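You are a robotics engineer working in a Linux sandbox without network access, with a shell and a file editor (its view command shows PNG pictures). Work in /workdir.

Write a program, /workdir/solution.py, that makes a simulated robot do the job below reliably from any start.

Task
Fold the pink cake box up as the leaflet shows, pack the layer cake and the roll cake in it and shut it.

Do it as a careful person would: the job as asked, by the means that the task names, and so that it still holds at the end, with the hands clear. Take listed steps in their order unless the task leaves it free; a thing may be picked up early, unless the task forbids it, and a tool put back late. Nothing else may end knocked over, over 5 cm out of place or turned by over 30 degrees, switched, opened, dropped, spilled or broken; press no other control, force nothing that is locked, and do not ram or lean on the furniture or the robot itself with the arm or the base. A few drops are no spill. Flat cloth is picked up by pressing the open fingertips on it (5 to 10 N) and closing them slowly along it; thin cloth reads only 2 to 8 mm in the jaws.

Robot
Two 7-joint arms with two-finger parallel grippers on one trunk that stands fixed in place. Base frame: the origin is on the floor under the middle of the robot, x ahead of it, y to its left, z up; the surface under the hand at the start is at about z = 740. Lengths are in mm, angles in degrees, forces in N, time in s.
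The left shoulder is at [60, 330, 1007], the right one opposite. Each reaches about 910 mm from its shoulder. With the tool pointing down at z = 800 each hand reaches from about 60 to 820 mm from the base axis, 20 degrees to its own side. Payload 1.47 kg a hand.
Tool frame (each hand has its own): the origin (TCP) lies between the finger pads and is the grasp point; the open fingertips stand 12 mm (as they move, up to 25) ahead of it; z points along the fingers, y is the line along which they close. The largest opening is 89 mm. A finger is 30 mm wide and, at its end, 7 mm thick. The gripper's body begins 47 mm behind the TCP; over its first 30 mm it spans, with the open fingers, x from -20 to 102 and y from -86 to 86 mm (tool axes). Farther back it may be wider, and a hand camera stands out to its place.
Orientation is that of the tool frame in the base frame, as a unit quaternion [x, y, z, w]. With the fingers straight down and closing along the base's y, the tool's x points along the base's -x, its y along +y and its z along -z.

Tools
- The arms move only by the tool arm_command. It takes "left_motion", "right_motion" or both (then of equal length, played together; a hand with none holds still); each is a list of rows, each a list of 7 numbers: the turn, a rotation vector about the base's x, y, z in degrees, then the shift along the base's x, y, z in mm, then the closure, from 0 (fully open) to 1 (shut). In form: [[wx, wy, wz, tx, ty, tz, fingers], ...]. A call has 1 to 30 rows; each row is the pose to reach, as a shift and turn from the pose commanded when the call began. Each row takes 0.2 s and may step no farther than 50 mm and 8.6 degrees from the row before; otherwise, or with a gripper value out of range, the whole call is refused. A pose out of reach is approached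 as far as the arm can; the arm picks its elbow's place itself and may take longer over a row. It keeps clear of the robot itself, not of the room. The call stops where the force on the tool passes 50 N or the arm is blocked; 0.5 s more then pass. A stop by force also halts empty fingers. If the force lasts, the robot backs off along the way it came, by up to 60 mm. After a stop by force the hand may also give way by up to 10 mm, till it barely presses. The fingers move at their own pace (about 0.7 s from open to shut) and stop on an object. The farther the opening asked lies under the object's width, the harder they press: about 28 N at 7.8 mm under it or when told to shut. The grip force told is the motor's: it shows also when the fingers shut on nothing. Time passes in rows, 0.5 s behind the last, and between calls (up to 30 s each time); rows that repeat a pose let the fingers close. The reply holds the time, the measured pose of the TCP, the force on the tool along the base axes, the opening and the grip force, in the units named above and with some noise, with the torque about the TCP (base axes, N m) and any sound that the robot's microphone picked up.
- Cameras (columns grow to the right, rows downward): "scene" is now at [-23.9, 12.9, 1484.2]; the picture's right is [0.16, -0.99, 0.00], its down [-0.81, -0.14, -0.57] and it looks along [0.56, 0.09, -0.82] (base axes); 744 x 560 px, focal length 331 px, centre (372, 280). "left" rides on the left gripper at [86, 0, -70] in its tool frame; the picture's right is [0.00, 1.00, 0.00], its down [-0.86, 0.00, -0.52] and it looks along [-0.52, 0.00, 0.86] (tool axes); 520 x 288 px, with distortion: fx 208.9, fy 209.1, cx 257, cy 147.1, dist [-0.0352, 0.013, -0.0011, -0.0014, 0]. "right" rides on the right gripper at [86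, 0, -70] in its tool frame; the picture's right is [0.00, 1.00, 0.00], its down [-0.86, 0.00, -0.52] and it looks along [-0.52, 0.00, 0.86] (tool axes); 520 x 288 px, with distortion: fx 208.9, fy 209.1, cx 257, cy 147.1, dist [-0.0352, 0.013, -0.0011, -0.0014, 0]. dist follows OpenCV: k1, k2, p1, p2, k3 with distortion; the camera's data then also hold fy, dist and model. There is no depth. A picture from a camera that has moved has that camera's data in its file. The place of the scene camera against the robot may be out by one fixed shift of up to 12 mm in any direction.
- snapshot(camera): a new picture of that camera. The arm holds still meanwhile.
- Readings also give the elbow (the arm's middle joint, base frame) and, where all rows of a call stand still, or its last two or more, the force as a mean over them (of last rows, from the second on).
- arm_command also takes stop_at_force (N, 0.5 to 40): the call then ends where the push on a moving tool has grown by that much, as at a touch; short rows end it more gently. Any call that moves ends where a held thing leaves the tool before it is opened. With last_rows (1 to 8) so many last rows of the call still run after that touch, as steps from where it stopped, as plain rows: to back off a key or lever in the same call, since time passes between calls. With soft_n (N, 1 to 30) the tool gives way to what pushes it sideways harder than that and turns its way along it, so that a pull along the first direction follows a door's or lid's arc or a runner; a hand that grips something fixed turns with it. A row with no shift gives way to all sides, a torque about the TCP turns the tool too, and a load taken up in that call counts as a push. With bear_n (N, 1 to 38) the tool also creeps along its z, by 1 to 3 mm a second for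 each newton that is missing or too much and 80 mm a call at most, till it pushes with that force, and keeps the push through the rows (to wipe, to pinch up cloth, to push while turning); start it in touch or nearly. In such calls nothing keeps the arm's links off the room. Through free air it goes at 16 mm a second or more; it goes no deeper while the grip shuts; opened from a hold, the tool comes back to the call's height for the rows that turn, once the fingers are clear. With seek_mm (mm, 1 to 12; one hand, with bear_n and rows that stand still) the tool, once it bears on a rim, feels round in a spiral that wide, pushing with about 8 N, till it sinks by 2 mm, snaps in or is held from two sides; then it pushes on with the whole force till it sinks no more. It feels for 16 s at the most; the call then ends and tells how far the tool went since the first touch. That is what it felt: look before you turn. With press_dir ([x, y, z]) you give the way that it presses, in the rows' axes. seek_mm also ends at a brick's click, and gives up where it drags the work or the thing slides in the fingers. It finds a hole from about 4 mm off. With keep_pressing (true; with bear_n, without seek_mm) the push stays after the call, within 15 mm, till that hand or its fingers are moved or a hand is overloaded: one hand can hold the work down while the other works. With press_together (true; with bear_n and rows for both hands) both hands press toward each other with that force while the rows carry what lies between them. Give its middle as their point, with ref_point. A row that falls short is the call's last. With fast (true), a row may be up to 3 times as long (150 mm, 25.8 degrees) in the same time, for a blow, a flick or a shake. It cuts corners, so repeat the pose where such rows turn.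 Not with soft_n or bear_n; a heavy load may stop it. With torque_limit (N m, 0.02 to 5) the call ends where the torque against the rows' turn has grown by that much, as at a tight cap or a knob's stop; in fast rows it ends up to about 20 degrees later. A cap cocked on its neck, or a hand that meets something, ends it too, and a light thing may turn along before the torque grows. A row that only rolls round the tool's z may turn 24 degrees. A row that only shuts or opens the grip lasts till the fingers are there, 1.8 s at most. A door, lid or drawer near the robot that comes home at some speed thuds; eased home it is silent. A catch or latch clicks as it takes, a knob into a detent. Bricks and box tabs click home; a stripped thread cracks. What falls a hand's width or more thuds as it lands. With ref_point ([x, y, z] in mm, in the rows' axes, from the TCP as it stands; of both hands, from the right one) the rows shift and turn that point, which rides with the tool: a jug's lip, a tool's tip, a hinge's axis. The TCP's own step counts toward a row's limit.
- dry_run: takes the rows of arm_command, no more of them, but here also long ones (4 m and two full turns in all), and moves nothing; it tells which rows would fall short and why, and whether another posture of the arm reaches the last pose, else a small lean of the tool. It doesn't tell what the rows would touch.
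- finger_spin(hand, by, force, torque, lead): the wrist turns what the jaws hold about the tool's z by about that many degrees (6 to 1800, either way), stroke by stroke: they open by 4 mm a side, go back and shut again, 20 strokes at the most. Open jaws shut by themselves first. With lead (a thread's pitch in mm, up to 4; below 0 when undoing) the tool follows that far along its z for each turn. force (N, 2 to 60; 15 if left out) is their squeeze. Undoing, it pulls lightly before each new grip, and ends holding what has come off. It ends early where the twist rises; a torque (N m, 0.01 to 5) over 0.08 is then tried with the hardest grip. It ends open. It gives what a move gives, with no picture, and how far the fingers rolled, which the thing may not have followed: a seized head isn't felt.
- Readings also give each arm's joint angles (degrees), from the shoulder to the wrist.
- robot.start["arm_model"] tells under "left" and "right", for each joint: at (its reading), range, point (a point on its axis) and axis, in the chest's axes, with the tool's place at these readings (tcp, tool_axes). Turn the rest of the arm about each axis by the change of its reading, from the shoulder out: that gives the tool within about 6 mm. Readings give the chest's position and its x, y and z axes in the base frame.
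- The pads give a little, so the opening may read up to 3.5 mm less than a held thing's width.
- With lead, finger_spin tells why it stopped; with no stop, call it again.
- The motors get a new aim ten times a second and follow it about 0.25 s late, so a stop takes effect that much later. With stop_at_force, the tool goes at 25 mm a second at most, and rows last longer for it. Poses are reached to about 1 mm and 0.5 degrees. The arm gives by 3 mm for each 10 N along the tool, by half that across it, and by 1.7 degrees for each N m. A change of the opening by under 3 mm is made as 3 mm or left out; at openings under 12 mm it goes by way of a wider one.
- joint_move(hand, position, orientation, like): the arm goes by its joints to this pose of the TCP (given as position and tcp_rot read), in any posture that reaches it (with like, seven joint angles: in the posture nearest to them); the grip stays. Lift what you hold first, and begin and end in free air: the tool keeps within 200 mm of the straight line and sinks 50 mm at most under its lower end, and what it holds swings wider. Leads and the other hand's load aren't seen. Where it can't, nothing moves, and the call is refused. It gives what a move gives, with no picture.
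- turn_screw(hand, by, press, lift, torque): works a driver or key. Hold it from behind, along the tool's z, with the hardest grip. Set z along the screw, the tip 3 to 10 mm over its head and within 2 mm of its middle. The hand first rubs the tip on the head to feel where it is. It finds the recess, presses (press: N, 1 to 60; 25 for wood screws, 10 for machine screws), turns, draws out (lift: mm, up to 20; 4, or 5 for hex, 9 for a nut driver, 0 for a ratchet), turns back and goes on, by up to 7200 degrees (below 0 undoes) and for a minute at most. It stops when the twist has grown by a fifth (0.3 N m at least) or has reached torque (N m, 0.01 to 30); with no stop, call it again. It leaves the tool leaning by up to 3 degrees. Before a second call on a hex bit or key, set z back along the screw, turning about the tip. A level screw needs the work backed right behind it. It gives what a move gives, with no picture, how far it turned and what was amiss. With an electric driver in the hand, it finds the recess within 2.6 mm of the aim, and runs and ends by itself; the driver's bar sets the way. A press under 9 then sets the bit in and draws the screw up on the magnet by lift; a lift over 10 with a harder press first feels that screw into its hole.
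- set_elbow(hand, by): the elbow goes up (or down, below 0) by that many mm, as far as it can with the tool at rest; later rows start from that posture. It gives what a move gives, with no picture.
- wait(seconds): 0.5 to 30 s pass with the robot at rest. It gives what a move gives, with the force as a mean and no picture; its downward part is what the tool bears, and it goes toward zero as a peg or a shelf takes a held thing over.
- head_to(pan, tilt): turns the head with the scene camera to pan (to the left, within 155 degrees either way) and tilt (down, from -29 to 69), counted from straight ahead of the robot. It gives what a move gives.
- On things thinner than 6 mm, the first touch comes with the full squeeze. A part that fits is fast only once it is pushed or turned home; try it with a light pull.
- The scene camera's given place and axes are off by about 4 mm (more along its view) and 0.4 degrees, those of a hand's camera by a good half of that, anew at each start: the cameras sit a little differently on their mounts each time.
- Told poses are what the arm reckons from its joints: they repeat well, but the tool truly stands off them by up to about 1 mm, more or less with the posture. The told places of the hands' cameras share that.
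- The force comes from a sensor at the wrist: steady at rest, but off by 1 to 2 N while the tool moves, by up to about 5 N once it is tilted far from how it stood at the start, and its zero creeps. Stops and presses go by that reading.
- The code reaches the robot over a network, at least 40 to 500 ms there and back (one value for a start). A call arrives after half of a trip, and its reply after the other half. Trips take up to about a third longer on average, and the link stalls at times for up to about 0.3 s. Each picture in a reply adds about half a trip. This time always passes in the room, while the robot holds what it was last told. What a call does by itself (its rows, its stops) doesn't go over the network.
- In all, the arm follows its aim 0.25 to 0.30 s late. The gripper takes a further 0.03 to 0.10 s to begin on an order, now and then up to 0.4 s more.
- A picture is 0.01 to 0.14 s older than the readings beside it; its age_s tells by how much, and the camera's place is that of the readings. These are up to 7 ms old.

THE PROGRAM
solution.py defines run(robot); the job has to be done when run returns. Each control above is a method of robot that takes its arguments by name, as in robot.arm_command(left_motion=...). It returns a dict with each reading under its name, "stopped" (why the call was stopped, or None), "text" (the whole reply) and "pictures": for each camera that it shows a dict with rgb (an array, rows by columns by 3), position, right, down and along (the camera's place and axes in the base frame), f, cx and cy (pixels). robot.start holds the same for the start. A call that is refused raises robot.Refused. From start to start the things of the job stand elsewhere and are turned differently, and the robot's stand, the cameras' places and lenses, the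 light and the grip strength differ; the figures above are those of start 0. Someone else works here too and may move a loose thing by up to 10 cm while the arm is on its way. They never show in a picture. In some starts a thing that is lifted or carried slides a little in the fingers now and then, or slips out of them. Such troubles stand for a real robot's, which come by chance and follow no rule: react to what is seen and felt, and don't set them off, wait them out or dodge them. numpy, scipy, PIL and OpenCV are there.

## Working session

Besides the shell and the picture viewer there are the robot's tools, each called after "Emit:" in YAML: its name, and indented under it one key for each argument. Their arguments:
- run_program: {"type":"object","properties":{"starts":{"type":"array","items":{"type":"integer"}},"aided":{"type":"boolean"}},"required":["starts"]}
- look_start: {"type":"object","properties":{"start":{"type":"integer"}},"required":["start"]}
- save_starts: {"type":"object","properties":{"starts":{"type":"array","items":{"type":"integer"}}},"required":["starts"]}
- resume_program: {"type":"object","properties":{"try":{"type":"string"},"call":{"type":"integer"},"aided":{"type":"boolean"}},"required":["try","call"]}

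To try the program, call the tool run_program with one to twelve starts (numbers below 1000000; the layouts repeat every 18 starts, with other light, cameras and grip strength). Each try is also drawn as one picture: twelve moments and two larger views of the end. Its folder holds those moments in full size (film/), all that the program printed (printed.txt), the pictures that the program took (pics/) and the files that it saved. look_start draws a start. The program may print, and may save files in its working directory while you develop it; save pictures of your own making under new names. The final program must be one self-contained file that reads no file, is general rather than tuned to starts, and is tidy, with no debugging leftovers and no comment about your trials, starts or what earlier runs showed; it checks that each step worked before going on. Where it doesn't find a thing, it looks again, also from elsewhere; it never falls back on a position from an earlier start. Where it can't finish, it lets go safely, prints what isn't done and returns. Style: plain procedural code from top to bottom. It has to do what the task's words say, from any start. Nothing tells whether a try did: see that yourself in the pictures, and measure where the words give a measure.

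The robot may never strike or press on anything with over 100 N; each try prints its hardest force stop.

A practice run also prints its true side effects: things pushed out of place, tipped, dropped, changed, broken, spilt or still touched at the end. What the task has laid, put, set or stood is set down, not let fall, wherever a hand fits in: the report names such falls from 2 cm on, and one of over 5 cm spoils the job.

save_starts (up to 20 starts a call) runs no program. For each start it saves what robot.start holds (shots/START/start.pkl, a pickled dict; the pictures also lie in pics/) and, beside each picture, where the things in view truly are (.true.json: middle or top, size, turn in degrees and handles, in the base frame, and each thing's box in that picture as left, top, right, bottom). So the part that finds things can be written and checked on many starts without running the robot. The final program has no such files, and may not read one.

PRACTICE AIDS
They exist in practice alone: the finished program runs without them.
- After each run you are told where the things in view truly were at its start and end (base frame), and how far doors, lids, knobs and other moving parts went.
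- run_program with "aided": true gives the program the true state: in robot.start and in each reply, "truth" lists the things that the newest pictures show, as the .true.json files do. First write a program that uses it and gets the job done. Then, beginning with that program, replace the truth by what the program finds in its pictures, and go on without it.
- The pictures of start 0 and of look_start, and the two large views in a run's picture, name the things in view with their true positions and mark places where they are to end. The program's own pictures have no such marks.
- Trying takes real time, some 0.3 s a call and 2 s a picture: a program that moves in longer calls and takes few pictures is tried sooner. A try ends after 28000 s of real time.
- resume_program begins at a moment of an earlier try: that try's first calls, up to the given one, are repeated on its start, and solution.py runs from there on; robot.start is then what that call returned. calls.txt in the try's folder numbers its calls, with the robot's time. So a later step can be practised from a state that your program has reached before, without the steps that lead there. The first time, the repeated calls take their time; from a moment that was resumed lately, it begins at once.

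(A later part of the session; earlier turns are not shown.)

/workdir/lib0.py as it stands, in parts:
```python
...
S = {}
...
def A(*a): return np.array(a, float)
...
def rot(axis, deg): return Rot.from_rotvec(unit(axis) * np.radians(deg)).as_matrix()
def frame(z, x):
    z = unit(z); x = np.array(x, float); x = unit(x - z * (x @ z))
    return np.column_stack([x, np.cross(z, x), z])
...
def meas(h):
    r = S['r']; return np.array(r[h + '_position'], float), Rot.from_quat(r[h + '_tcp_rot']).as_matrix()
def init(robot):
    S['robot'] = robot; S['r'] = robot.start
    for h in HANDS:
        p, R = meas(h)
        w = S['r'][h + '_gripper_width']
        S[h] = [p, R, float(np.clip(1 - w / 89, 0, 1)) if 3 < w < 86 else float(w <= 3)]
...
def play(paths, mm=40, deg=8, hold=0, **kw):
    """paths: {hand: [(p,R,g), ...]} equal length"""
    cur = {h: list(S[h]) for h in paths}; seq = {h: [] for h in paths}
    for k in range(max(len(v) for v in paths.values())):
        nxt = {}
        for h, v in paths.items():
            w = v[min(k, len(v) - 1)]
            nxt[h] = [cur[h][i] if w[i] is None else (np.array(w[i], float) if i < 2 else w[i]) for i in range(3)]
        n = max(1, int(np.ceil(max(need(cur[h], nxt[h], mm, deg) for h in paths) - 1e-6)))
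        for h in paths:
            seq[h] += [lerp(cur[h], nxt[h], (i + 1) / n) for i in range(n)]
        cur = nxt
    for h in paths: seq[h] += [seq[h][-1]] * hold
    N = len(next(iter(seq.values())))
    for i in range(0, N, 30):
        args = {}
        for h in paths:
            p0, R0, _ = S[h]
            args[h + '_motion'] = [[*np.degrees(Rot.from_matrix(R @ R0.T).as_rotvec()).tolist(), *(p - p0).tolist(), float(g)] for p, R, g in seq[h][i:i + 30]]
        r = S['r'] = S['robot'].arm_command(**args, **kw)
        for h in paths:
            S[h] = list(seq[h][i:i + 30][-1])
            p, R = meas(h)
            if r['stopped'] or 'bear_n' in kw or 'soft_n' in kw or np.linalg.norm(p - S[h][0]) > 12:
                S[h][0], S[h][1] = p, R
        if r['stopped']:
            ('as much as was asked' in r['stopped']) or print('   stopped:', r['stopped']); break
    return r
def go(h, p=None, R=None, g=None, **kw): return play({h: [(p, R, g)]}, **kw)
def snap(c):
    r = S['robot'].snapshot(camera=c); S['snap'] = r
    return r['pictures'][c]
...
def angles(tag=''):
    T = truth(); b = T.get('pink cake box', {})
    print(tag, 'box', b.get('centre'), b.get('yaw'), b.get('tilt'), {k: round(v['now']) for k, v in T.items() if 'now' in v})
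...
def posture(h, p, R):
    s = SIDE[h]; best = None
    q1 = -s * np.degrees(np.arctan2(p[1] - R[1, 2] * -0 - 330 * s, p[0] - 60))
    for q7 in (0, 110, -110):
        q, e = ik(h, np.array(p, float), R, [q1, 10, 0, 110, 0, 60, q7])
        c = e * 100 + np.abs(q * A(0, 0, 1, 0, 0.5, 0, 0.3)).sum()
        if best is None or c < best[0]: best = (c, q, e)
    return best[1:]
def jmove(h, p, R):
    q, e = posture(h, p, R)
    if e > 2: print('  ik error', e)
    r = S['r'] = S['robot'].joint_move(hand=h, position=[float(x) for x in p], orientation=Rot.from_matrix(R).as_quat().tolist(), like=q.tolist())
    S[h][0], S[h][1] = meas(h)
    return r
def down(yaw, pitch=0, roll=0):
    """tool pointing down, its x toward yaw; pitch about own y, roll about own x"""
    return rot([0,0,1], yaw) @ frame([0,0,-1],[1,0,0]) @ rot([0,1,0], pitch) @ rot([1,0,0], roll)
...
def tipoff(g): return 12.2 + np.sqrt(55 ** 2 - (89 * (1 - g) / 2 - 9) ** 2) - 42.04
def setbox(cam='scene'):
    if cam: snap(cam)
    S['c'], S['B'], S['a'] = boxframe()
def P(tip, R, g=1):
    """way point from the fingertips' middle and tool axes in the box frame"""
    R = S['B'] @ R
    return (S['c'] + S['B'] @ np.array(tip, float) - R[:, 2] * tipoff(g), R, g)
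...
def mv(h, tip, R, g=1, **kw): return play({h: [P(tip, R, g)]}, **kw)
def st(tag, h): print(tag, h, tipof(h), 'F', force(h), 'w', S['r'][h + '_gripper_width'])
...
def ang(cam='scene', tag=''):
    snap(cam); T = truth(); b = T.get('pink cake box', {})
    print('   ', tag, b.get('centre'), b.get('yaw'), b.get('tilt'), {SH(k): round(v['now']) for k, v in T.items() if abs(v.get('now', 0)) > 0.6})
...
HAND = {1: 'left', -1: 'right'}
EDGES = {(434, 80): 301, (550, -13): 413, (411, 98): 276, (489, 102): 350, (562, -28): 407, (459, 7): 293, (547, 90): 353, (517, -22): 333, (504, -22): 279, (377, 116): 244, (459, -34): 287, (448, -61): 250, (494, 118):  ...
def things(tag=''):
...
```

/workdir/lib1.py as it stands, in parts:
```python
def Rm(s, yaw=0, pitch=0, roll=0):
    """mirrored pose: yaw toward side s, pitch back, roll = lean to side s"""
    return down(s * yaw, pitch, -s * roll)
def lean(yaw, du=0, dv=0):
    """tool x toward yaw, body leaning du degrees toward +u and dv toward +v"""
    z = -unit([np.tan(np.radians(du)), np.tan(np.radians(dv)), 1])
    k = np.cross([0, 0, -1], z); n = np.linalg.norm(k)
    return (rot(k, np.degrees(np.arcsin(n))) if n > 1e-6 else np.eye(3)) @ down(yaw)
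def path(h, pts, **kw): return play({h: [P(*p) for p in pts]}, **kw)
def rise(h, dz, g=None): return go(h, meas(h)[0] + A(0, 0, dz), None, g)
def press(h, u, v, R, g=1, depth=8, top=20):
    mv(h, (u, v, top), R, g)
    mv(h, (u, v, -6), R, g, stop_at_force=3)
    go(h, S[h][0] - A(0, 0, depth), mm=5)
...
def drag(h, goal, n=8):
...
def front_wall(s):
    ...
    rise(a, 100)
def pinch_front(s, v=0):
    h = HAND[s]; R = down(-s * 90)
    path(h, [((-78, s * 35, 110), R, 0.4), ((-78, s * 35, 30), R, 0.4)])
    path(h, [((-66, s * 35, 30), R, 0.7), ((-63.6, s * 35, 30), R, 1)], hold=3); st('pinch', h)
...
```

```bash
cd /workdir; sed -i 's/(550, -13): 413/(550, -13): 399/' lib0.py; cat > model.py <<'EOF'
def mirror(p): return np.array(p, float) * [1, -1]
def both(p): return np.vstack([p, mirror(p)[::-1]])
PANELS = {
    'base': (None, None, None, both(A([-63.6, 95.8], [63.6, 95.8]))),
    'front': ('base', (-63.6, 0), (0, 1), both(A([-63.6, 93.4], [-121.5, 93.4], [-121.5, 10], [-114, 7], [-111.5, 0]))),
    'back': ('base', (63.6, 0), (0, -1), both(A([63.6, 93.4], [121.5, 93.4]))),
    'lid': ('back', (121.5, 0), (0, -1), both(A([121.5, 87.5], [245.7, 87.5]))),
    'tuck': ('lid', (245.7, 0), (0, -1), both(A([245.7, 84], [280, 84], [293, 77], [299, 62]))),
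}
for s_, n_ in ((1, 'L'), (-1, 'R')):
    ear_ = A([65, 93.4], [66, 150], [70, 153.5], [104, 153.5], [118, 128], [120.5, 93.4])
    for name_, parent_, v_, poly_ in (
            ('fear', 'front', 93.4, ear_ * [-1, 1]), ('bear', 'back', 93.4, ear_),
            ('wing', 'lid', 87.5, A([123, 87.5], [129, 105], [143, 119], [160, 130], [176, 137.5], [224, 137.5], [242, 87.5])),
            ('outer', 'base', 95.8, A([-64.5, 95.8], [-64.5, 153.8], [64.5, 153.8], [64.5, 95.8])),
            ('top', n_ + 'outer', 153.8, A([-61, 153.8], [-61, 158.6], [61, 158.6], [61, 153.8])),
            ('inner', n_ + 'top', 158.6, A([-61, 158.6], [-58.5, 215.5], [58.5, 215.5], [61, 158.6]))):
        PANELS[n_ + name_] = (parent_, (0, s_ * v_), (s_, 0), poly_ * [1, s_])
def frames(angles):
    F = {}
    for k, (parent, pt, ax, poly) in PANELS.items():
        if parent is None: F[k] = (np.eye(3), A(0, 0, 1)); continue
        R0, t0 = F[parent]; R = rot([*ax, 0], angles.get(k, 0) + 1e-9); p = A(*pt, 0)
        F[k] = (R0 @ R, t0 + R0 @ (p - R @ p))
    return F
def place(F, k, uv, w=0):
    uv = np.atleast_2d(uv); X = np.c_[uv, np.full(len(uv), w)] @ F[k][0].T + F[k][1]
    return X[0] if len(X) == 1 else X
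EOF
cat > chk.py <<'EOF'
exec(open('/workdir/lib0.py').read()); exec(open('/workdir/model.py').read()); exec(open('/workdir/lib1.py').read())
def boxpts(x0,x1,y0,y1,d0,d1,st=4):
    g=[np.linspace(a,b,max(2,int(abs(b-a)/st)+1)) for a,b in((x0,x1),(y0,y1),(d0,d1))]
    return np.stack(np.meshgrid(*g),-1).reshape(-1,3)
def grip(g):
    o=44.5*(1-g); up=24.3-tipoff(g); G={}
    f=[boxpts(-15.5,15.5,o,o+7,0,12,2),boxpts(-15.5,15.5,o,o+13.5,12,38,3)]
    f=np.vstack(f); G['finger']=np.vstack([f,f*[1,-1,1]])
    k=[boxpts(-18,18,max(0,o*(62-d)/24),np.interp(d,[38,48,62],[13.5,20,50])*(1-o/44.5)+o/44.5*np.interp(d,[38,50],[62,86]),d,d) for d in np.arange(38,72-up,3)]
    k=np.vstack(k); G['knuckle']=np.vstack([k,k*[1,-1,1]])
    G['body']=np.vstack([boxpts(-25,30,-51,51,72-up,100-up,5),boxpts(-37,37,-51,51,100-up,150,6),boxpts(-45,45,-45,45,150,300,9),boxpts(-20,20,-51-o*.8,51+o*.8,60-up,85-up,5)])
    G['cam']=np.vstack([boxpts(70,102,-12,12,90-up,120-up),boxpts(30,80,-10,10,110-up,125-up)])
    return {k:v*[1,1,-1] for k,v in G.items()}
def dist(X,F,k):
    L=(X-F[k][1])@F[k][0]; poly=PANELS[k][3]
    e=np.full(len(L),1e9); ins=np.zeros(len(L),bool)
    for i in range(len(poly)):
        a,b=poly[i-1],poly[i]; d=b-a
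        if not d.any(): continue
        t=np.clip((L[:,:2]-a)@d/(d@d),0,1); e=np.minimum(e,np.linalg.norm(L[:,:2]-a-t[:,None]*d,axis=1))
        if d[1]: ins^=((a[1]>L[:,1])!=(b[1]>L[:,1]))&(L[:,0]<a[0]+(L[:,1]-a[1])*d[0]/d[1])
    return np.hypot(np.where(ins,0,e),L[:,2]).min()-1
def check(tip,R,g,angles,lim=8,tag=''):
    F=frames(angles); out=[]
    for n,Pt in grip(g).items():
        X=Pt@R.T+tip
        if X[:,2].min()<lim: out.append('%s-table %.0f'%(n,X[:,2].min()))
        for k in PANELS:
            d=dist(X,F,k)
            if d<lim: out.append('%s-%s %.0f'%(n,k,d))
    print(tag,np.round(tip),'; '.join(out))
def reach(h,c,tip,R,g=1):
    S['c'],S['B']=A(*c,740),np.eye(3); p,R,_=P(tip,R,g); q,e=posture(h,p,R); return round(e,1),q.round()
EOF
cat >> lib1.py <<'EOF'
def rod(s, t, r=205, dv=0):
    th = np.radians(t); n = A(-np.sin(th), np.cos(th))
    lift = np.interp(t, [70, 110], [13, 0])
    q = A(63.6, 0) + r * A(np.cos(th), np.sin(th)) - n * (20 * abs(np.cos(th)) + 12 * np.sin(th))
    return (A(q[0], s * (66 + dv), q[1] - lift), Rm(s, -90, 50), 1)
def support(R, d, half=(15.5, 10)):
    return abs(R[:, 0] @ d) * half[0] + abs(R[:, 1] @ d) * half[1]
def ear_pose(s, wall, phi, t, R, r=40, b=24):
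    """fingertip behind the ear that is folded by t"""
    name = ('L' if s > 0 else 'R') + wall[0] + 'ear'; e = 1 if wall == 'back' else -1
    F = frames({wall: phi, name: t}); n = F[name][0][:, 2]
    X = place(F, name, A(e * (63.6 + b), s * (93.4 + r)))
    return (X - n * (1 + support(R, n)), R, 1)
EOF
cat > tmp/c1.py <<'EOF'
exec(open('/workdir/chk.py').read())
for t in (18,30,50,70,90,110,125,137): check(*rod(1,t),{'back':t,'front':68},tag='rod %d'%t)
for c in ((244,20),(370,20),(470,20)):
    print(c,[reach('left',c,*rod(1,t)[:2])[0] for t in (18,60,90,110,137)])
for t in (0,30,60,90,120,150,160):
    p=ear_pose(1,'front',68,t,Rm(1,-90,0)); check(*p,{'front':68,'back':62,'Lfear':t},tag='fear %d'%t)
for t in (0,30,60,90,120,150,160):
    p=ear_pose(1,'back',62,t,Rm(1,-90,np.interp(t,[30,120],[45,10]))); check(*p,{'front':68,'back':62,'Lbear':t,'Lfear':75},tag='bear %d'%t)
EOF
python3 tmp/c1.py
```

```text
rod 18 [266.  66.  29.] finger-tuck -1; knuckle-tuck -1; knuckle-Lwing 0; body-Lwing -1
rod 30 [253.  66.  69.] finger-tuck -0; knuckle-tuck -1
rod 50 [212.  66. 130.] finger-tuck -1; knuckle-tuck -1
rod 70 [151.  66. 173.] finger-tuck -1; knuckle-tuck 3
rod 90 [ 76.  66. 198.] finger-lid 5; finger-tuck 0
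rod 110 [ 11.  66. 199.] finger-tuck 3
rod 125 [-37.  66. 180.] finger-tuck 6
rod 137 [-71.  66. 156.] finger-tuck 8
(244, 20) [np.float64(0.0), np.float64(0.0), np.float64(0.0), np.float64(0.0), np.float64(149.5)]
(370, 20) [np.float64(0.0), np.float64(0.0), np.float64(0.0), np.float64(0.0), np.float64(0.0)]
(470, 20) [np.float64(0.0), np.float64(0.0), np.float64(0.0), np.float64(0.0), np.float64(0.0)]
fear 0 [-82. 133.  19.] finger-Lfear -1; knuckle-Lfear 5
fear 30 [-68. 136.  25.] finger-Lfear -1; knuckle-Lfear 4
fear 60 [-49. 130.  33.] finger-Lfear -1; knuckle-Lfear 7
fear 90 [-36. 110.  38.] finger-Lfear 0
fear 120 [-32.  90.  40.] finger-Lfear 1
fear 150 [-41.  67.  36.] finger-Lfear 1
fear 160 [-47.  61.  34.] finger-Lfear 1
bear 0 [ 88. 133.  15.] finger-table 4; finger-Lbear -1; knuckle-Lbear 8
bear 30 [ 71. 137.  24.] finger-Lbear -1
bear 60 [ 53. 130.  34.] finger-Lbear 1
bear 90 [ 40. 109.  41.] finger-Lbear 0
bear 120 [36. 89. 43.] finger-Lbear 1
bear 150 [46. 66. 38.] finger-Lbear 2
bear 160 [52. 60. 34.] finger-Lbear 2; body-lid 7; body-Lwing 6
```

```bash
cd /workdir; python3 - <<'EOF'
s=open('lib1.py').read()
a=s.index('def pinch_front'); b=s.index('def support')
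s=s[:a]+'''def wall_pose(s, du=0, h=30, g=1, u=-63.6): return (A(u, s * 35, h), lean(-s * 90, du), g)
def pinch_front(s):
    h = HAND[s]
    path(h, [wall_pose(s, 0, 110, 0.45, -78), wall_pose(s, 0, 30, 0.45, -76)])
    path(h, [wall_pose(s, 0, 30, 0.7, -66), wall_pose(s, 0, 31, 1)], hold=3); st('pinch', h)
def carry(s, x, y, a=0):
    S['c'] = A(x, y, 740); S['a'] = a; S['B'] = rot([0, 0, 1], a)
    path(HAND[s], [wall_pose(s, 0, 31.5)], mm=25, deg=5, hold=1); st('carried', HAND[s])
def let_go(s):
    path(HAND[s], [wall_pose(s, 0, 30.5), wall_pose(s, 0, 31, 0.5, -70)], hold=2)
    path(HAND[s], [wall_pose(s, 0, 110, 0.5, -75)])
def rod(s, t, r=208, v=71):
    th = np.radians(t); n = A(-np.sin(th), np.cos(th))
    q = A(63.6, 0) + r * A(np.cos(th), np.sin(th)) - n * (20 * abs(np.cos(th)) + 10 * np.sin(th))
    return (A(q[0], s * v, q[1] - np.interp(t, [60, 100], [11, 0])), Rm(s, -np.interp(t, [30, 70], [100, 90]), 50), 1)
def lid_up(s):
    """front wall pinched by the other hand, base middle over the table's edge"""
    a, b = HAND[-s], HAND[s]
    tip, R, g = rod(s, 15); tip[2] = 17
    out = tip + A(10, s * 45, 0)
    p = P(out + A(0, 0, 110), R); jmove(b, p[0], p[1]); path(b, [(out + A(0, 20 * s, 40), R, 1), (out, R, 1)])
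    def tilted(t, g=1, back=0):
        T = rot([0, -1, 0], t); tip, R, _ = wall_pose(-s, 0, 31)
        return (T @ tip - T @ R[:, 2] * back, T @ R, g)
    path(a, [tilted(t) for t in (4, 8, 12, 15, 17)], hold=1); st('seesaw', a); ang('scene')
    path(b, [(tip, R, 1), rod(s, 14)], mm=15); st('under', b)
    path(a, [tilted(16, 0.6)], hold=2); path(a, [tilted(16, 0.6, 60)])
    Ra = lean(s * 90, -20, 0)
    path(a, [((10, -s * 10, 85), Ra, 1), ((30, -s * 10, 25), Ra, 1)]); ang('scene')
    mv(a, (30, -s * 10, -3), Ra, 1, mm=6); st('hold', a); ang('scene')
    path(b, [rod(s, t) for t in range(20, 97, 5)]); st('lid', b); ang('scene')
    path(b, [rod(s, t) for t in (85, 70, 55, 40, 28)] + [rod(s, 28, v=125)]); ang('scene')
    path(b, [rod(s, 50, v=200)]); rise(a, 110)
def hold_wing(s, u=0):
    h = HAND[s]; R = Rm(s, 90)
    mv(h, (u, s * 190, 110), R, 0.05)
    press(h, u, s * 190, R, 0.05, depth=5, top=12); st('wing', h)
def back_wall(s):
    b = HAND[s]
    path(b, [rod(s, 50, v=200), rod(s, 20, v=130), rod(s, 20)])
    path(b, [rod(s, t) for t in range(25, 142, 5)]); st('back', b); ang('scene')
    path(b, [rod(s, t) for t in (125, 110, 95, 80, 65, 52)] + [rod(s, 52, v=190)]); ang('scene')
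def ears(s):
    b = HAND[s]
    R = lambda t: Rm(s, -90, np.interp(t, [30, 120], [45, 10]))
    tip = ear_pose(s, 'back', 58, 0, R(0))[0] + A(16, 0, 0)
    path(b, [(tip + A(0, s * 90, 90), R(0), 1), (tip, R(0), 1)])
    path(b, [ear_pose(s, 'back', np.interp(t, [0, 30, 90, 160], [58, 68, 62, 52]), t, R(t)) for t in range(0, 171, 10)]); st('bear', b); ang(b)
    path(b, [(A(10, s * 50, 45), R(170), 1), (A(0, s * 60, 90), R(170), 1)]); ang(b)
    R = Rm(s, -90, 0)
    tip = ear_pose(s, 'front', 66, 0, R)[0] + A(-20, 0, 0)
    path(b, [(tip + A(0, 0, 70), R, 1), (tip, R, 1)])
    path(b, [ear_pose(s, 'front', np.interp(t, [0, 30, 90, 160], [66, 76, 70, 60]), t, R) for t in range(0, 171, 10)]); st('fear', b); ang(b)
    path(b, [(A(-10, s * 50, 45), R, 1), (A(-10, s * 60, 110), R, 1)]); ang(b)
'''+s[b:]
s=s.replace('r=40, b=24','r=40, b=20')
open('lib1.py','w').write(s)
EOF
cat > e11.py <<'EOF'
def run(robot):
    init(robot); setbox()
    edge = min(EDGES.items(), key=lambda kv: np.hypot(kv[0][0] - S['c'][0], kv[0][1] - S['c'][1]))[1]
    s = 1
    jmove('left', A(330, 330, 950), down(-30))
    jmove('right', *P((70, 0, 150), down(0), 0)[:2])
    drag('right', A(edge + 95, 20))
    front_wall(s)
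    setbox(); mv('left', (50, 250, 150), down(0))
    pinch_front(-s); carry(-s, edge + 2, 20); ang('scene')
    lid_up(s)
    setbox(); pinch_front(-s); carry(-s, max(380, edge + 72), 0); let_go(-s); setbox()
    mv('right', (-40, -190, 130), down(0), 0.05)
    hold_wing(-1); back_wall(1); ears(1)
    rise('right', 110); mv('left', (0, 190, 130), down(0), 0.05); setbox()
    hold_wing(1); mv('right', (100, -230, 130), down(0), 1); ears(-1); ang('scene')
EOF
cat lib0.py model.py lib1.py e11.py > solution.py
```

```text
(no output)
```

Emit:
run_program:
  starts: [1,9]
  aided: true

```text
start 1: the program ran to its end; ended at 148 s after 89 calls; force stops 0; side effects: cake box is still touched; cake box left side is still touched; cake box left dust is still touched; picture: runs/020_start1/film.png
truly, at the start (base frame, mm): pink cake box middle [550.0, -13.0, 741.0], turned -92.0 degrees; layer cake middle [731.0, 365.0, 769.0], turned -19.0 degrees; pink cake box inside top [554.0, -13.0, 742.0], turned -92.0 degrees; roll cake middle [679.0, -310.0, 769.0], turned -159.0 degrees
truly, at the end (base frame, mm): pink cake box middle [508.0, 84.0, 741.0], turned -108.0 degrees; layer cake middle [731.0, 365.0, 769.0], turned -19.0 degrees; pink cake box inside top [512.0, 82.0, 742.0], turned -108.0 degrees; roll cake middle [679.0, -310.0, 769.0], turned -159.0 degrees; pink cake box left outer wall middle [547.0, 203.0, 741.0], turned to 0.1 degrees (shut 90.0, open 0.0); pink cake box right lid wing middle [572.0, -46.0, 860.0], turned to -41.4 degrees (shut 90.0, open 0.0); pink cake box left wall top middle [556.0, 232.0, 741.0], turned to 1.2 degrees (shut 90.0, open 0.0); pink cake box left back ear middle [615.0, 177.0, 767.0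], turned to -1.3 degrees (shut 90.0, open 0.0); pink cake box left front ear middle [470.0, 224.0, 763.0], turned to 0.8 degrees (shut 90.0, open 0.0); pink cake box left inner wall middle [566.0, 262.0, 742.0], turned to 0.3 degrees (shut 90.0, open 0.0); pink cake box back wall middle [577.0, 61.0, 769.0], turned to 71.9 degrees (shut 90.0, open 0.0); pink cake box right back ear middle [523.0, -39.0, 774.0], turned to 48.9 degrees (shut 90.0, open 0.0); pink cake box front wall middle [432.0, 108.0, 764.0], turned to 54.2 degrees (shut 90.0, open 0.0); pink cake box left lid wing middle [595.0, 143.0, 862.0], turned to 103.0 degrees (shut 90.0, open 0.0); pink cake box lid middle [590.0, 58.0, 859.0], turned to 14.7 degrees (shut 90.0, open 0.0); pink cake box right wall top middle [460.0, -65.0, 741.0], turned to 1.0 degrees (shut 90.0, open 0.0)
truly, parts that move: pink cake box left front ear turns from 90 (shut) to 0 (open) degrees: -0 at the start, -13.5 to 0.8 on the way, 0.8 at the end; pink cake box left inner wall turns from 90 (shut) to 0 (open) degrees: 0 at the start, 0 to 3.4 on the way, 0.3 at the end; pink cake box left wall top turns from 90 (shut) to 0 (open) degrees: 0 at the start, -0.1 to 3.9 on the way, 1.2 at the end; pink cake box left outer wall turns from 90 (shut) to 0 (open) degrees: 0 at the start, -0.2 to 1.7 on the way, 0.1 at the end; pink cake box front wall turns from 90 (shut) to 0 (open) degrees: 0 at the start, 0 to 134.9 on the way, 54.2 at the end; pink cake box left back ear turns from 90 (shut) to 0 (open) degrees: 0 at the start, -11.7 to 0.1 on the way, -1.3 at the end; pink cake box back wall turns from 90 (shut) to 0 (open) degrees: -0 at the start, -1.5 to 130.2 on the way, 71.9 at the end; pink cake box lid turns from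 90 (shut) to 0 (open) degrees: 0 at the start, -0.5 to 24.9 on the way, 14.7 at the end
[ 56.9  70.6 206.7] F [0.2 0.4 0.5] w 0.0
     [400.0, 19.0, 741.0] -91.0 0 {'B_wall': 89, 'T_flap': 2, 'F_wall': 68, 'lid': 9}
     [400.0, 19.0, 741.0] -91.0 0 {'B_wall': 34, 'F_wall': 68, 'T_flap': 1}
pinch right [-63.6 -34.8  31.1] F [-0.1  0.3  0.3] w 1.9
carried right [-63.8 -35.5  31.3] F [0.  0.4 0.4] w 1.9
wing right [   0.3 -189.6    1.5] F [-2.3 -1.   8.9] w 85.6
back left [-80.9  70.7 150.1] F [0.8 1.3 0.7] w 0.0
     [471.0, 0.0, 741.0] -89.0 0 {'T_flap': 3, 'RL_wing': -19, 'lid': 9, 'F_wall': 68}
     [471.0, 0.0, 742.0] -89.0 1 {'RI_wall': 1, 'RO_wall': -2, 'RL_wing': -5, 'B_wall': 128, 'F_wall': 68, 'lid': 6, 'T_flap': 2}
bear left [63.8 55.6 26.2] F [0.1 0.2 0.2] w 0.0
     [471.0, 0.0, 742.0] -89.0 0 {'RI_wall': 1, 'RO_wall': -2, 'B_wall': 130, 'lid': 3, 'RL_wing': -6}
     [459.0, 1.0, 741.0] -86.0 0 {'lid': 3, 'B_wall': 128, 'RL_wing': -5, 'T_flap': 1}
   stopped: stopped in row 15 (right hand): the held thing left the tool; the commanded pose is now the measured one
fear left [-34.5  78.8  37.1] F [0.1 1.  0.7] w 0.0
     [460.0, -28.0, 741.0] -85.0 0 {'LL_wing': 82, 'RB_ear': -1, 'LB_ear': -1, 'LF_ear': -2, 'RL_wing': -6, 'lid': 19}
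     [478.0, -17.0, 783.0] -91.0 16 {'RI_wall': 7, 'LL_wing': 109, 'RW_top': 7, 'RO_wall': 2, 'RB_ear': -2, 'LB_ear': -1, 'LF_ear': -2, 'RL_wing': -12, 'lid': 21}
wing left [ -0.  190.8   0.9] F [-2.6  1.9  8.5] w 86.1
bear right [ 68.3 -65.   33.1] F [ 1.  -9.4  3.2] w 0.0
     [550.0, 10.0, 743.0] -81.0 1 {'LO_wall': 1, 'RB_ear': 72, 'LB_ear': -12, 'RL_wing': -72, 'RO_wall': -5, 'RW_top': 2, 'LF_ear': 1, 'LL_wing': 79, 'RI_wall': 1, 'B_wall': 93}
   stopped: stopped in row 3 (left hand): the held thing left the tool; the commanded pose is now the measured one
     [514.0, 24.0, 749.0] -96.0 3 {'LW_top': 2, 'RB_ear': 79, 'LB_ear': -4, 'RL_wing': -81, 'RO_wall': -5, 'LF_ear': 1, 'RW_top': 1, 'LL_wing': 101, 'RI_wall': 1, 'B_wall': 92}
fear right [-55.7 -55.6  29.6] F [ 0.1 -3.5  1.7] w 0.0
     [489.0, 82.0, 742.0] -116.0 0 {'RB_ear': 49, 'LW_top': 1, 'LB_ear': -2, 'LF_ear': 1, 'RL_wing': -58, 'RW_top': 1, 'RO_wall': -2, 'RI_wall': 1, 'B_wall': 88, 'LL_wing': 158}
     [508.0, 84.0, 741.0] -108.0 0 {'RL_wing': -41, 'LW_top': 1, 'LB_ear': -1, 'LF_ear': 1, 'B_wall': 72, 'RB_ear': 49, 'F_wall': 54, 'LL_wing': 104, 'lid': 15, 'RW_top': 1}
     [508.0, 84.0, 741.0] -108.0 0 {'RL_wing': -41, 'LW_top': 1, 'LB_ear': -1, 'LF_ear': 1, 'B_wall': 72, 'F_wall': 54, 'RB_ear': 49, 'LL_wing': 103, 'lid': 15, 'RW_top': 1}

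start 9: the program ran to its end; ended at 163 s after 99 calls; force stops 1, the hardest at 50 N; side effects: cake box front is still touched; cake box left side is still touched; picture: runs/020_start9/film.png
truly, at the start (base frame, mm): pink cake box middle [377.0, 116.0, 741.0], turned -81.0 degrees; layer cake middle [523.0, 374.0, 769.0], turned 102.0 degrees; pink cake box inside top [381.0, 117.0, 742.0], turned -81.0 degrees; roll cake middle [607.0, -270.0, 769.0], turned 150.0 degrees; pink cake box left back ear middle [448.0, 250.0, 741.0], turned to 0.0 degrees (shut 90.0, open 0.0); pink cake box left lid wing middle [544.0, 253.0, 741.0], turned to 0.0 degrees (shut 90.0, open 0.0); pink cake box left wall top middle [353.0, 270.0, 741.0], turned to 0.0 degrees (shut 90.0, open 0.0); black work board middle [523.0, 374.0, 746.0], turned 102.0 degrees; pink cake box left outer wall middle [358.0, 239.0, 741.0], turned to 0.0 degrees (shut 90.0, open 0.0); pink cake box left inner wall middle [348.0, 301.0, 741.0], turned to 0.0 degrees (shut 90.0, open 0.0); pink cake box back wall middle [469.0, 130.0, 741.0], turned to -0.0 degrees (shut 90.0, open 0.0); pink cake box lid middle [559.0, 145.0, 741.0], turned to 0.0 degrees (shut 90.0, open 0.0); pink cake box left front ear middle [268.0, 222.0, 741.0], turned to -0.0 degrees (shut 90.0, open 0.0); pink cake box tuck flap middle [646.0, 159.0, 741.0], turned to -0.0 degrees (shut 90.0, open 0.0); pink cake box right inner wall middle [407.0, -69.0, 741.0], turned to 0.0 degrees (shut 90.0, open 0.0); pink cake box right wall top middle [402.0, -38.0, 741.0], turned to 0.0 degrees (shut 90.0, open 0.0)
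truly, at the end (base frame, mm): pink cake box middle [494.0, 84.0, 741.0], turned -137.0 degrees; layer cake middle [523.0, 374.0, 769.0], turned 102.0 degrees; pink cake box inside top [497.0, 81.0, 742.0], turned -137.0 degrees; roll cake middle [607.0, -270.0, 769.0], turned 150.0 degrees; pink cake box left outer wall middle [585.0, 170.0, 741.0], turned to -0.0 degrees (shut 90.0, open 0.0); pink cake box right lid wing middle [467.0, -47.0, 861.0], turned to 2.7 degrees (shut 90.0, open 0.0); pink cake box left front ear middle [529.0, 225.0, 764.0], turned to -1.1 degrees (shut 90.0, open 0.0); pink cake box left wall top middle [608.0, 191.0, 741.0], turned to 1.2 degrees (shut 90.0, open 0.0); pink cake box left back ear middle [632.0, 115.0, 767.0], turned to -0.7 degrees (shut 90.0, open 0.0); pink cake box left inner wall middle [631.0, 212.0, 742.0], turned to 0.6 degrees (shut 90.0, open 0.0); pink cake box front wall middle [440.0, 142.0, 765.0], turned to 56.1 degrees (shut 90.0, open 0.0); pink cake box right back ear middle [447.0, -37.0, 772.0], turned to 32.8 degrees (shut 90.0, open 0.0); pink cake box back wall middle [543.0, 32.0, 769.0], turned to 73.5 degrees (shut 90.0, open 0.0); pink cake box left lid wing middle [613.0, 109.0, 861.0], turned to 43.2 degrees (shut 90.0, open 0.0); pink cake box right wall top middle [380.0, -23.0, 742.0], turned to 0.1 degrees (shut 90.0, open 0.0); pink cake box right inner wall middle [357.0, -44.0, 742.0], turned to -0.1 degrees (shut 90.0, open 0.0)
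truly, parts that move: pink cake box left back ear turns from 90 (shut) to 0 (open) degrees: 0 at the start, -0.8 to 0.1 on the way, -0.7 at the end; pink cake box left lid wing turns from 90 (shut) to 0 (open) degrees: 0 at the start, 0 to 47.8 on the way, 43.2 at the end; pink cake box left wall top turns from 90 (shut) to 0 (open) degrees: 0 at the start, 0 to 1.3 on the way, 1.2 at the end; pink cake box left outer wall turns from 90 (shut) to 0 (open) degrees: 0 at the start, -1.8 to 1.6 on the way, -0 at the end; pink cake box left inner wall turns from 90 (shut) to 0 (open) degrees: 0 at the start, 0 to 0.6 on the way, 0.6 at the end; pink cake box back wall turns from 90 (shut) to 0 (open) degrees: -0 at the start, -1.5 to 131.3 on the way, 73.5 at the end; pink cake box lid turns from 90 (shut) to 0 (open) degrees: 0 at the start, -0.5 to 26.2 on the way, 21.7 at the end; pink cake box left front ear turns from 90 (shut) to 0 (open) degrees: -0 at the start, -1.1 to 0.6 on the way, -1.1 at the end
] w 0.0
     [244.0, 21.0, 741.0] -92.0 0 {'B_wall': 90, 'T_flap': 2, 'F_wall': 67, 'lid': 9}
     [244.0, 21.0, 741.0] -92.0 0 {'B_wall': 34, 'F_wall': 67, 'T_flap': 1}
pinch right [-64.1 -34.1  31.9] F [-0.4 -0.1  0.9] w 2.1
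carried right [-63.3 -34.2  32.7] F [-1.6  0.1  3.4] w 2.1
wing right [   1.4 -189.6    0.8] F [-1.6 -1.8 10.9] w 86.1
back left [-81.9  72.3 150.8] F [1.6 1.  0.5] w 0.0
     [381.0, 0.0, 742.0] -89.0 1 {'RO_wall': 1, 'RB_ear': -1, 'T_flap': 3, 'RL_wing': -25, 'lid': 10, 'F_wall': 68}
     [381.0, 0.0, 742.0] -89.0 0 {'RI_wall': 1, 'RO_wall': -2, 'RB_ear': -1, 'RL_wing': -13, 'B_wall': 129, 'F_wall': 68, 'lid': 6}
bear left [62.8 56.6 27.1] F [ 0.1 -0.1  0.4] w 0.0
     [380.0, 0.0, 742.0] -89.0 0 {'RI_wall': 1, 'RO_wall': -2, 'B_wall': 131, 'RB_ear': -1, 'lid': 2, 'RL_wing': -14}
     [376.0, 0.0, 741.0] -87.0 0 {'lid': 2, 'RB_ear': -1, 'T_flap': 1, 'RL_wing': -5, 'B_wall': 130}
   stopped: stopped in row 18 (right hand): the held thing left the tool; the commanded pose is now the measured one
fear left [-61.1  74.8  23.5] F [-0.3  3.8  1.5] w 0.0
     [428.0, -43.0, 744.0] -95.0 2 {'RO_wall': 1, 'LL_wing': 24, 'RB_ear': -2, 'RL_wing': -8, 'F_wall': 58, 'T_flap': -3, 'LO_wall': -1}
     [454.0, -52.0, 749.0] -104.0 4 {'RW_top': 2, 'RO_wall': 2, 'RF_ear': -1, 'RL_wing': 10, 'RB_ear': -3, 'LL_wing': 16, 'T_flap': -3, 'lid': 26, 'F_wall': 65, 'LO_wall': -2}
wing left [  1.1 188.6   0.9] F [-1.2  0.   7.9] w 86.3
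   stopped: stopped in row 14 (left hand): the force on the tool passed its limit at 50 N (the readings are from after the stop); the commanded pose is now the measured one
bear right [  39.6 -100.6   43.6] F [ 0.4 -0.4  0.1] w 0.0
     [484.0, 5.0, 747.0] -117.0 3 {'LW_top': 1, 'RB_ear': 38, 'LO_wall': 2, 'RW_top': 1, 'RO_wall': -2, 'RL_wing': -1, 'LB_ear': -1, 'LL_wing': 16, 'RF_ear': -1}
     [477.0, 87.0, 741.0] -144.0 0 {'RL_wing': -16, 'LW_top': 1, 'LF_ear': -1, 'LB_ear': -1, 'RB_ear': 33, 'F_wall': 56, 'LL_wing': 43, 'B_wall': 75, 'lid': 22}
fear right [-57.4 -58.8  26. ] F [-1.  -2.5  1.2] w 0.0
     [484.0, 88.0, 741.0] -141.0 0 {'RB_ear': 33, 'LW_top': 1, 'LF_ear': -1, 'RL_wing': 18, 'LB_ear': -1, 'F_wall': 56, 'LL_wing': 48}
     [494.0, 84.0, 741.0] -137.0 0 {'RL_wing': 3, 'LF_ear': -1, 'LW_top': 1, 'LB_ear': -1, 'F_wall': 56, 'RB_ear': 33, 'B_wall': 74, 'LL_wing': 43}
     [494.0, 84.0, 741.0] -137.0 0 {'RL_wing': 3, 'LF_ear': -1, 'LW_top': 1, 'LB_ear': -1, 'F_wall': 56, 'RB_ear': 33, 'B_wall': 74, 'LL_wing': 43}
```

```bash
cd /workdir; cat runs/020_start1/printed.txt | head -24; ls runs/020_start1/pics | grep png | tr '\n' ' '; cat > mos.py <<'EOF'
import sys,cv2,numpy as np,glob
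# mos.py run idx... [crop]
run=sys.argv[1]; ims=[]
for k in sys.argv[2:]:
    for f in sorted(glob.glob(f'runs/{run}/pics/{int(k):03d}_*.png')):
        im=cv2.imread(f)
        if 'scene' in f: im=cv2.resize(im[130:400,220:580],(640,480),interpolation=cv2.INTER_CUBIC)
        else: im=np.vstack([cv2.resize(im,(640,354)),np.zeros((126,640,3),np.uint8)])
        cv2.putText(im,k,(5,25),0,0.8,(0,255,255),2); ims.append(im)
n=3 if len(ims)>4 else 2
while len(ims)%n: ims.append(np.zeros_like(ims[0]))
cv2.imwrite('tmp/m.png',np.vstack([np.hstack(ims[i:i+n]) for i in range(0,len(ims),n)]))
EOF
cat runs/020_start1/calls.txt | tr '\n' ';' | sed 's/arm_command/a/g; s/ s / /g'
```

```text
drag [550. -13. 740.] -2.0 [-56.  33.]
drag [495.  17. 740.] -1.0 [-1.  3.]
hold right [46.8 40.5  4.2] F [-4.2 -2.6 13.2] w 0.0
below left [-140.    54.7  -18.7] F [-0.1  0.4  0.3] w 0.0
in left [-130.2   55.4  -18.1] F [-0.   0.3  0.2] w 0.0
folded left [-44.9  55.2  23.5] F [-1.7  0.7  1.5] w 0.0
     [498.0, 18.0, 741.0] -91.0 0 {'F_wall': 135}
     [498.0, 18.0, 741.0] -91.0 0 {'F_wall': 68}
pinch right [-63.8 -34.7  31.3] F [-0.6  0.1  2.2] w 1.9
carried right [-64.1 -34.6  31.3] F [0.  0.3 0.4] w 1.9
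     [401.0, 20.0, 741.0] -90.0 0 {'F_wall': 90}
seesaw right [-70.6 -34.9  11.3] F [0.4 0.4 1.1] w 1.9
     [400.0, 20.0, 741.0] -90.0 17 {'F_wall': 90, 'B_wall': -2}
under left [270.8  70.2  17.8] F [-0.2  0.   0.4] w 0.0
     [399.0, 19.0, 741.0] -91.0 9 {'F_wall': 68, 'lid': 1}
hold right [30.2 -9.5  2.5] F [-1.5 -3.9 11.4] w 0.0
     [400.0, 19.0, 741.0] -91.0 0 {'B_wall': 7, 'F_wall': 68, 'lid': 6}
lid left [ 56.9  70.6 206.7] F [0.2 0.4 0.5] w 0.0
     [400.0, 19.0, 741.0] -91.0 0 {'B_wall': 89, 'T_flap': 2, 'F_wall': 68, 'lid': 9}
     [400.0, 19.0, 741.0] -91.0 0 {'B_wall': 34, 'F_wall': 68, 'T_flap': 1}
pinch right [-63.6 -34.8  31.1] F [-0.1  0.3  0.3] w 1.9
carried right [-63.8 -35.5  31.3] F [0.  0.4 0.4] w 1.9
wing right [   0.3 -189.6    1.5] F [-2.3 -1.   8.9] w 85.6
back left [-80.9  70.7 150.1] F [0.8 1.3 0.7] w 0.0
000_left.png 000_right.png 000_scene.png 001_scene.png 005_right.png 011_right.png 022_left.png 024_left.png 026_scene.png 032_scene.png 037_scene.png 043_scene.png 045_scene.png 047_scene.png 049_scene.png 052_scene.png 059_scene.png 070_scene.png 072_scene.png 076_left.png 078_left.png 082_left.png 084_left.png 087_scene.png 097_right.png 099_right.png 103_right.png 105_right.png 106_scene.png 1 0.1 snapshot;2 4.2 joint_move;3 7.2 joint_move;4 7.3 snapshot;5 8.9 a;6 10.3 a;7 13.3 a;8 14.3 a;9 14.4 snapshot;10 16.1 a;11 17.7 a;12 18.8 a;13 22.3 joint_move;14 23.8 a;15 24.8 a;16 30.1 a;17 30.2 snapshot;18 32.4 a;19 32.5 snapshot;20 34.0 a;21 34.1 snapshot;22 37.0 a;23 40.8 a;24 42.5 a;25 44.1 a;26 44.2 snapshot;27 47.5 joint_move;28 49.1 a;29 51.0 a;30 51.1 snapshot;31 52.8 a;32 54.1 a;33 55.1 a;34 56.8 a;35 56.9 snapshot;36 58.7 a;37 58.8 snapshot;38 62.7 a;39 62.8 snapshot;40 65.9 a;41 66.0 snapshot;42 68.2 a;43 69.5 a;44 69.6 snapshot;45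 71.5 a;46 73.2 a;47 74.6 a;48 76.1 a;49 77.1 a;50 77.2 snapshot;51 80.3 a;52 83.4 a;53 84.7 a;54 86.1 a;55 87.0 a;56 89.4 a;57 94.8 a;58 94.9 snapshot;59 98.8 a;60 99.0 snapshot;61 101.1 a;62 105.5 a;63 105.6 snapshot;64 107.1 a;65 107.2 snapshot;66 109.1 a;67 113.0 a;68 113.1 snapshot;69 114.4 a;70 114.5 snapshot;71 115.9 a;72 118.9 a;73 119.0 snapshot;74 122.3 a;75 124.3 a;76 125.8 a;77 126.6 a;78 129.7 a;79 133.8 a;80 138.0 a;81 138.1 snapshot;82 139.7 a;83 139.8 snapshot;84 141.7 a;85 146.0 a;86 146.1 snapshot;87 147.7 a;88 147.8 snapshot;89 148.0 snapshot;
```

```bash
cd /workdir; python3 mos.py 020_start1 37 47 59 70 72 76
```

```text
(no output)
```

View /workdir/tmp/m.png

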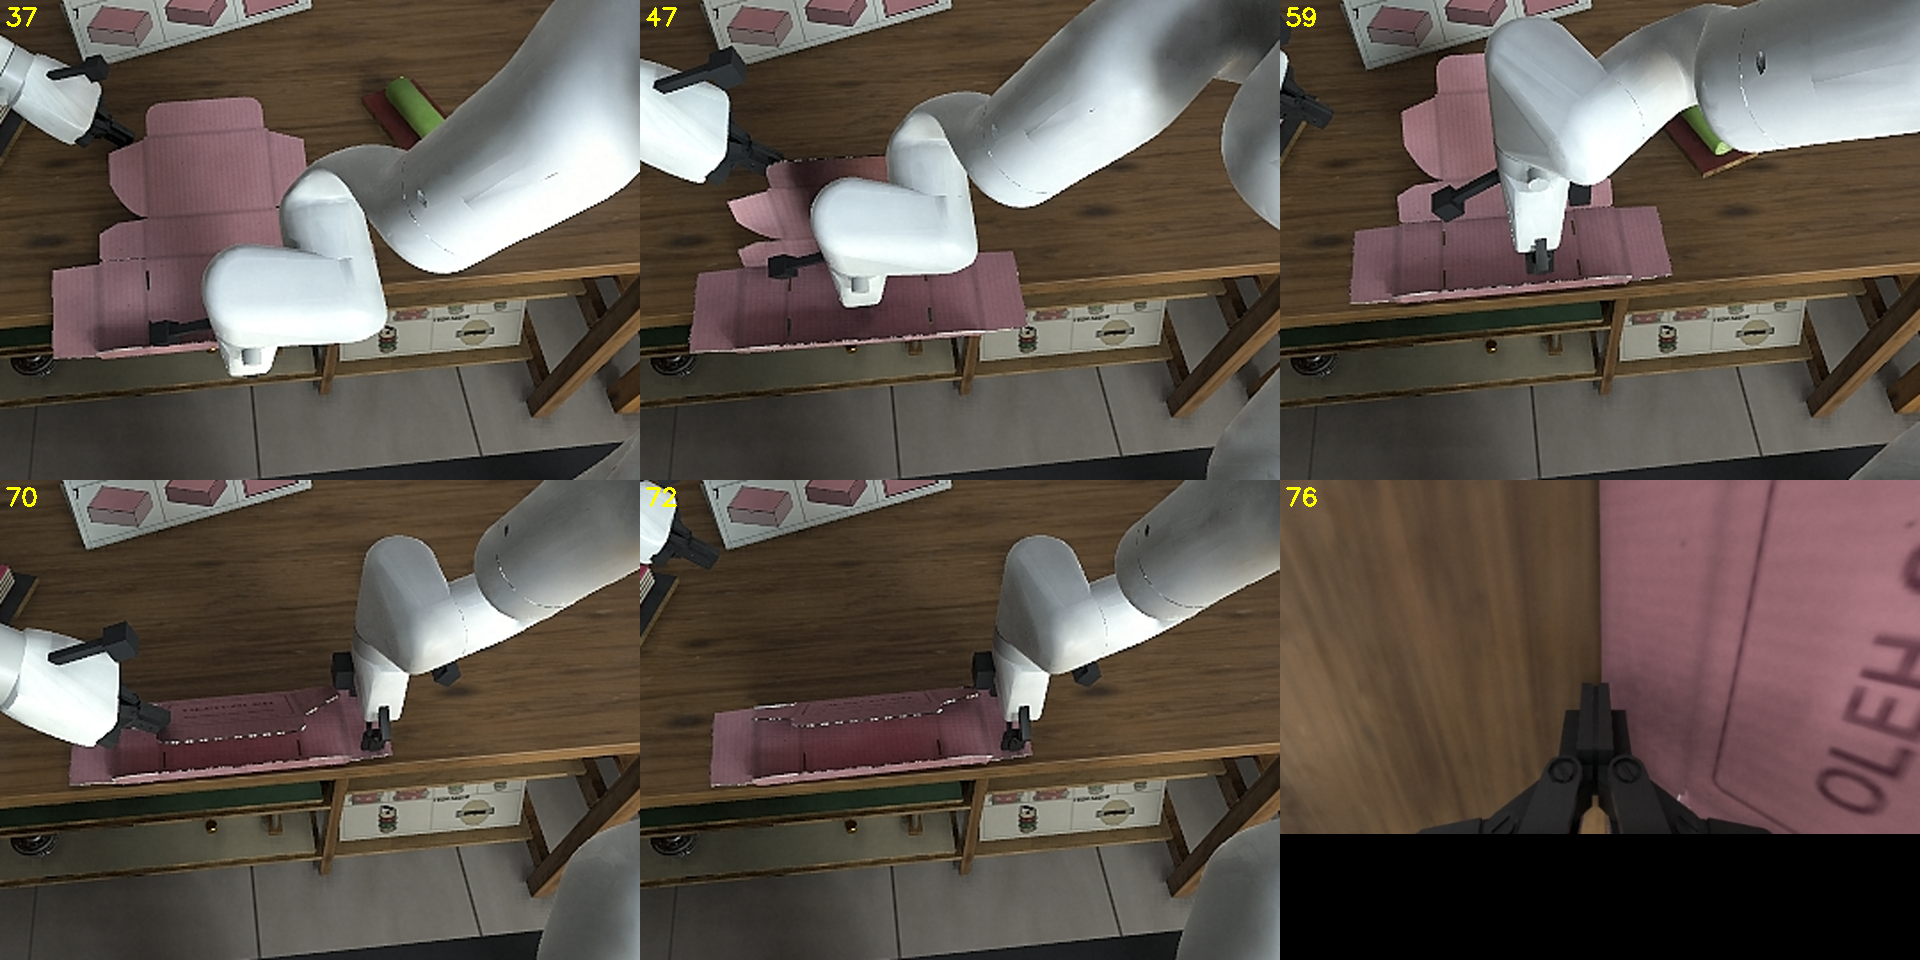

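```bash
cd /workdir; cat > e12.py <<'EOF'
def run(robot):
    init(robot)
    # right hand upright, left camera looks at it level from the left
    Rl = frame([0, -np.cos(np.radians(31)), np.sin(np.radians(31))], [0, 0, 1])
    jmove('right', A(450, -120, 880), down(0))
    jmove('left', A(450, 130, 930), Rl)
    go('right', None, None, 1, hold=5); p = snap('left'); print(p['position'], p['along'], meas('right')[0])
    go('right', None, down(90), 1); snap('left')
    go('right', None, None, 0, hold=5); snap('left')
    go('right', None, down(0), 0, hold=1); snap('left')
EOF
cat lib0.py e12.py > solution.py
```

```text
(no output)
```

Emit:
run_program:
  starts: [1]
  aided: true

```text
start 1: the program crashed; ended at 3 s after 2 calls; force stops 0; side effects: none; picture: runs/021_start1/film.png
truly, at the start (base frame, mm): pink cake box middle [550.0, -13.0, 741.0], turned -92.0 degrees; layer cake middle [731.0, 365.0, 769.0], turned -19.0 degrees; pink cake box inside top [554.0, -13.0, 742.0], turned -92.0 degrees; roll cake middle [679.0, -310.0, 769.0], turned -159.0 degrees
truly, at the end (base frame, mm): pink cake box middle [550.0, -13.0, 741.0], turned -92.0 degrees; layer cake middle [731.0, 365.0, 769.0], turned -19.0 degrees; pink cake box inside top [554.0, -13.0, 742.0], turned -92.0 degrees; roll cake middle [679.0, -310.0, 769.0], turned -159.0 degrees; pink cake box right front ear middle [454.0, -131.0, 741.0], turned to -0.0 degrees (shut 90.0, open 0.0); pink cake box right outer wall middle [545.0, -138.0, 741.0], turned to 0.0 degrees (shut 90.0, open 0.0); pink cake box right wall top middle [544.0, -169.0, 741.0], turned to 0.0 degrees (shut 90.0, open 0.0); pink cake box front wall middle [458.0, -9.0, 741.0], turned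 to 0.0 degrees (shut 90.0, open 0.0); pink cake box right inner wall middle [542.0, -200.0, 741.0], turned to 0.0 degrees (shut 90.0, open 0.0); pink cake box back wall middle [642.0, -16.0, 741.0], turned to -0.0 degrees (shut 90.0, open 0.0); pink cake box left front ear middle [464.0, 112.0, 741.0], turned to -0.0 degrees (shut 90.0, open 0.0); pink cake box left outer wall middle [555.0, 112.0, 741.0], turned to 0.0 degrees (shut 90.0, open 0.0); pink cake box right lid wing middle [732.0, -129.0, 741.0], turned to 0.0 degrees (shut 90.0, open 0.0); pink cake box left wall top middle [556.0, 143.0, 741.0], turned to 0.0 degrees (shut 90.0, open 0.0); red work board middle [679.0, -310.0, 746.0], turned -159.0 degrees; pink cake box left back ear middle [646.0, 105.0, 741.0], turned to 0.0 degrees (shut 90.0, open 0.0)
truly, parts that move: pink cake box right front ear turns from 90 (shut) to 0 (open) degrees: -0 at the start, -0 to -0 on the way, -0 at the end; pink cake box right outer wall turns from 90 (shut) to 0 (open) degrees: 0 at the start, 0 to 0 on the way, 0 at the end; pink cake box right wall top turns from 90 (shut) to 0 (open) degrees: 0 at the start, 0 to 0 on the way, 0 at the end; pink cake box front wall turns from 90 (shut) to 0 (open) degrees: 0 at the start, 0 to 0 on the way, 0 at the end; pink cake box right inner wall turns from 90 (shut) to 0 (open) degrees: 0 at the start, 0 to 0 on the way, 0 at the end; pink cake box right back ear turns from 90 (shut) to 0 (open) degrees: 0 at the start, 0 to 0 on the way, 0 at the end; pink cake box back wall turns from 90 (shut) to 0 (open) degrees: -0 at the start, -0 to -0 on the way, -0 at the end; pink cake box left front ear turns from 90 (shut) to 0 (open) degrees: -0 at the start, -0 to -0 on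 the way, -0 at the end
Traceback (most recent call last):
  File "solution.py", line 149, in run
    jmove('left', A(450, 130, 930), Rl)
    ~~~~~^^^^^^^^^^^^^^^^^^^^^^^^^^^^^^
  File "solution.py", line 105, in jmove
    r = S['r'] = S['robot'].joint_move(hand=h, position=[float(x) for x in p], orientation=Rot.from_matrix(R).as_quat().tolist(), like=q.tolist())
                 ~~~~~~~~~~~~~~~~~~~~~^^^^^^^^^^^^^^^^^^^^^^^^^^^^^^^^^^^^^^^^^^^^^^^^^^^^^^^^^^^^^^^^^^^^^^^^^^^^^^^^^^^^^^^^^^^^^^^^^^^^^^^^^^^^
Refused: it found no way there; nothing moved
```

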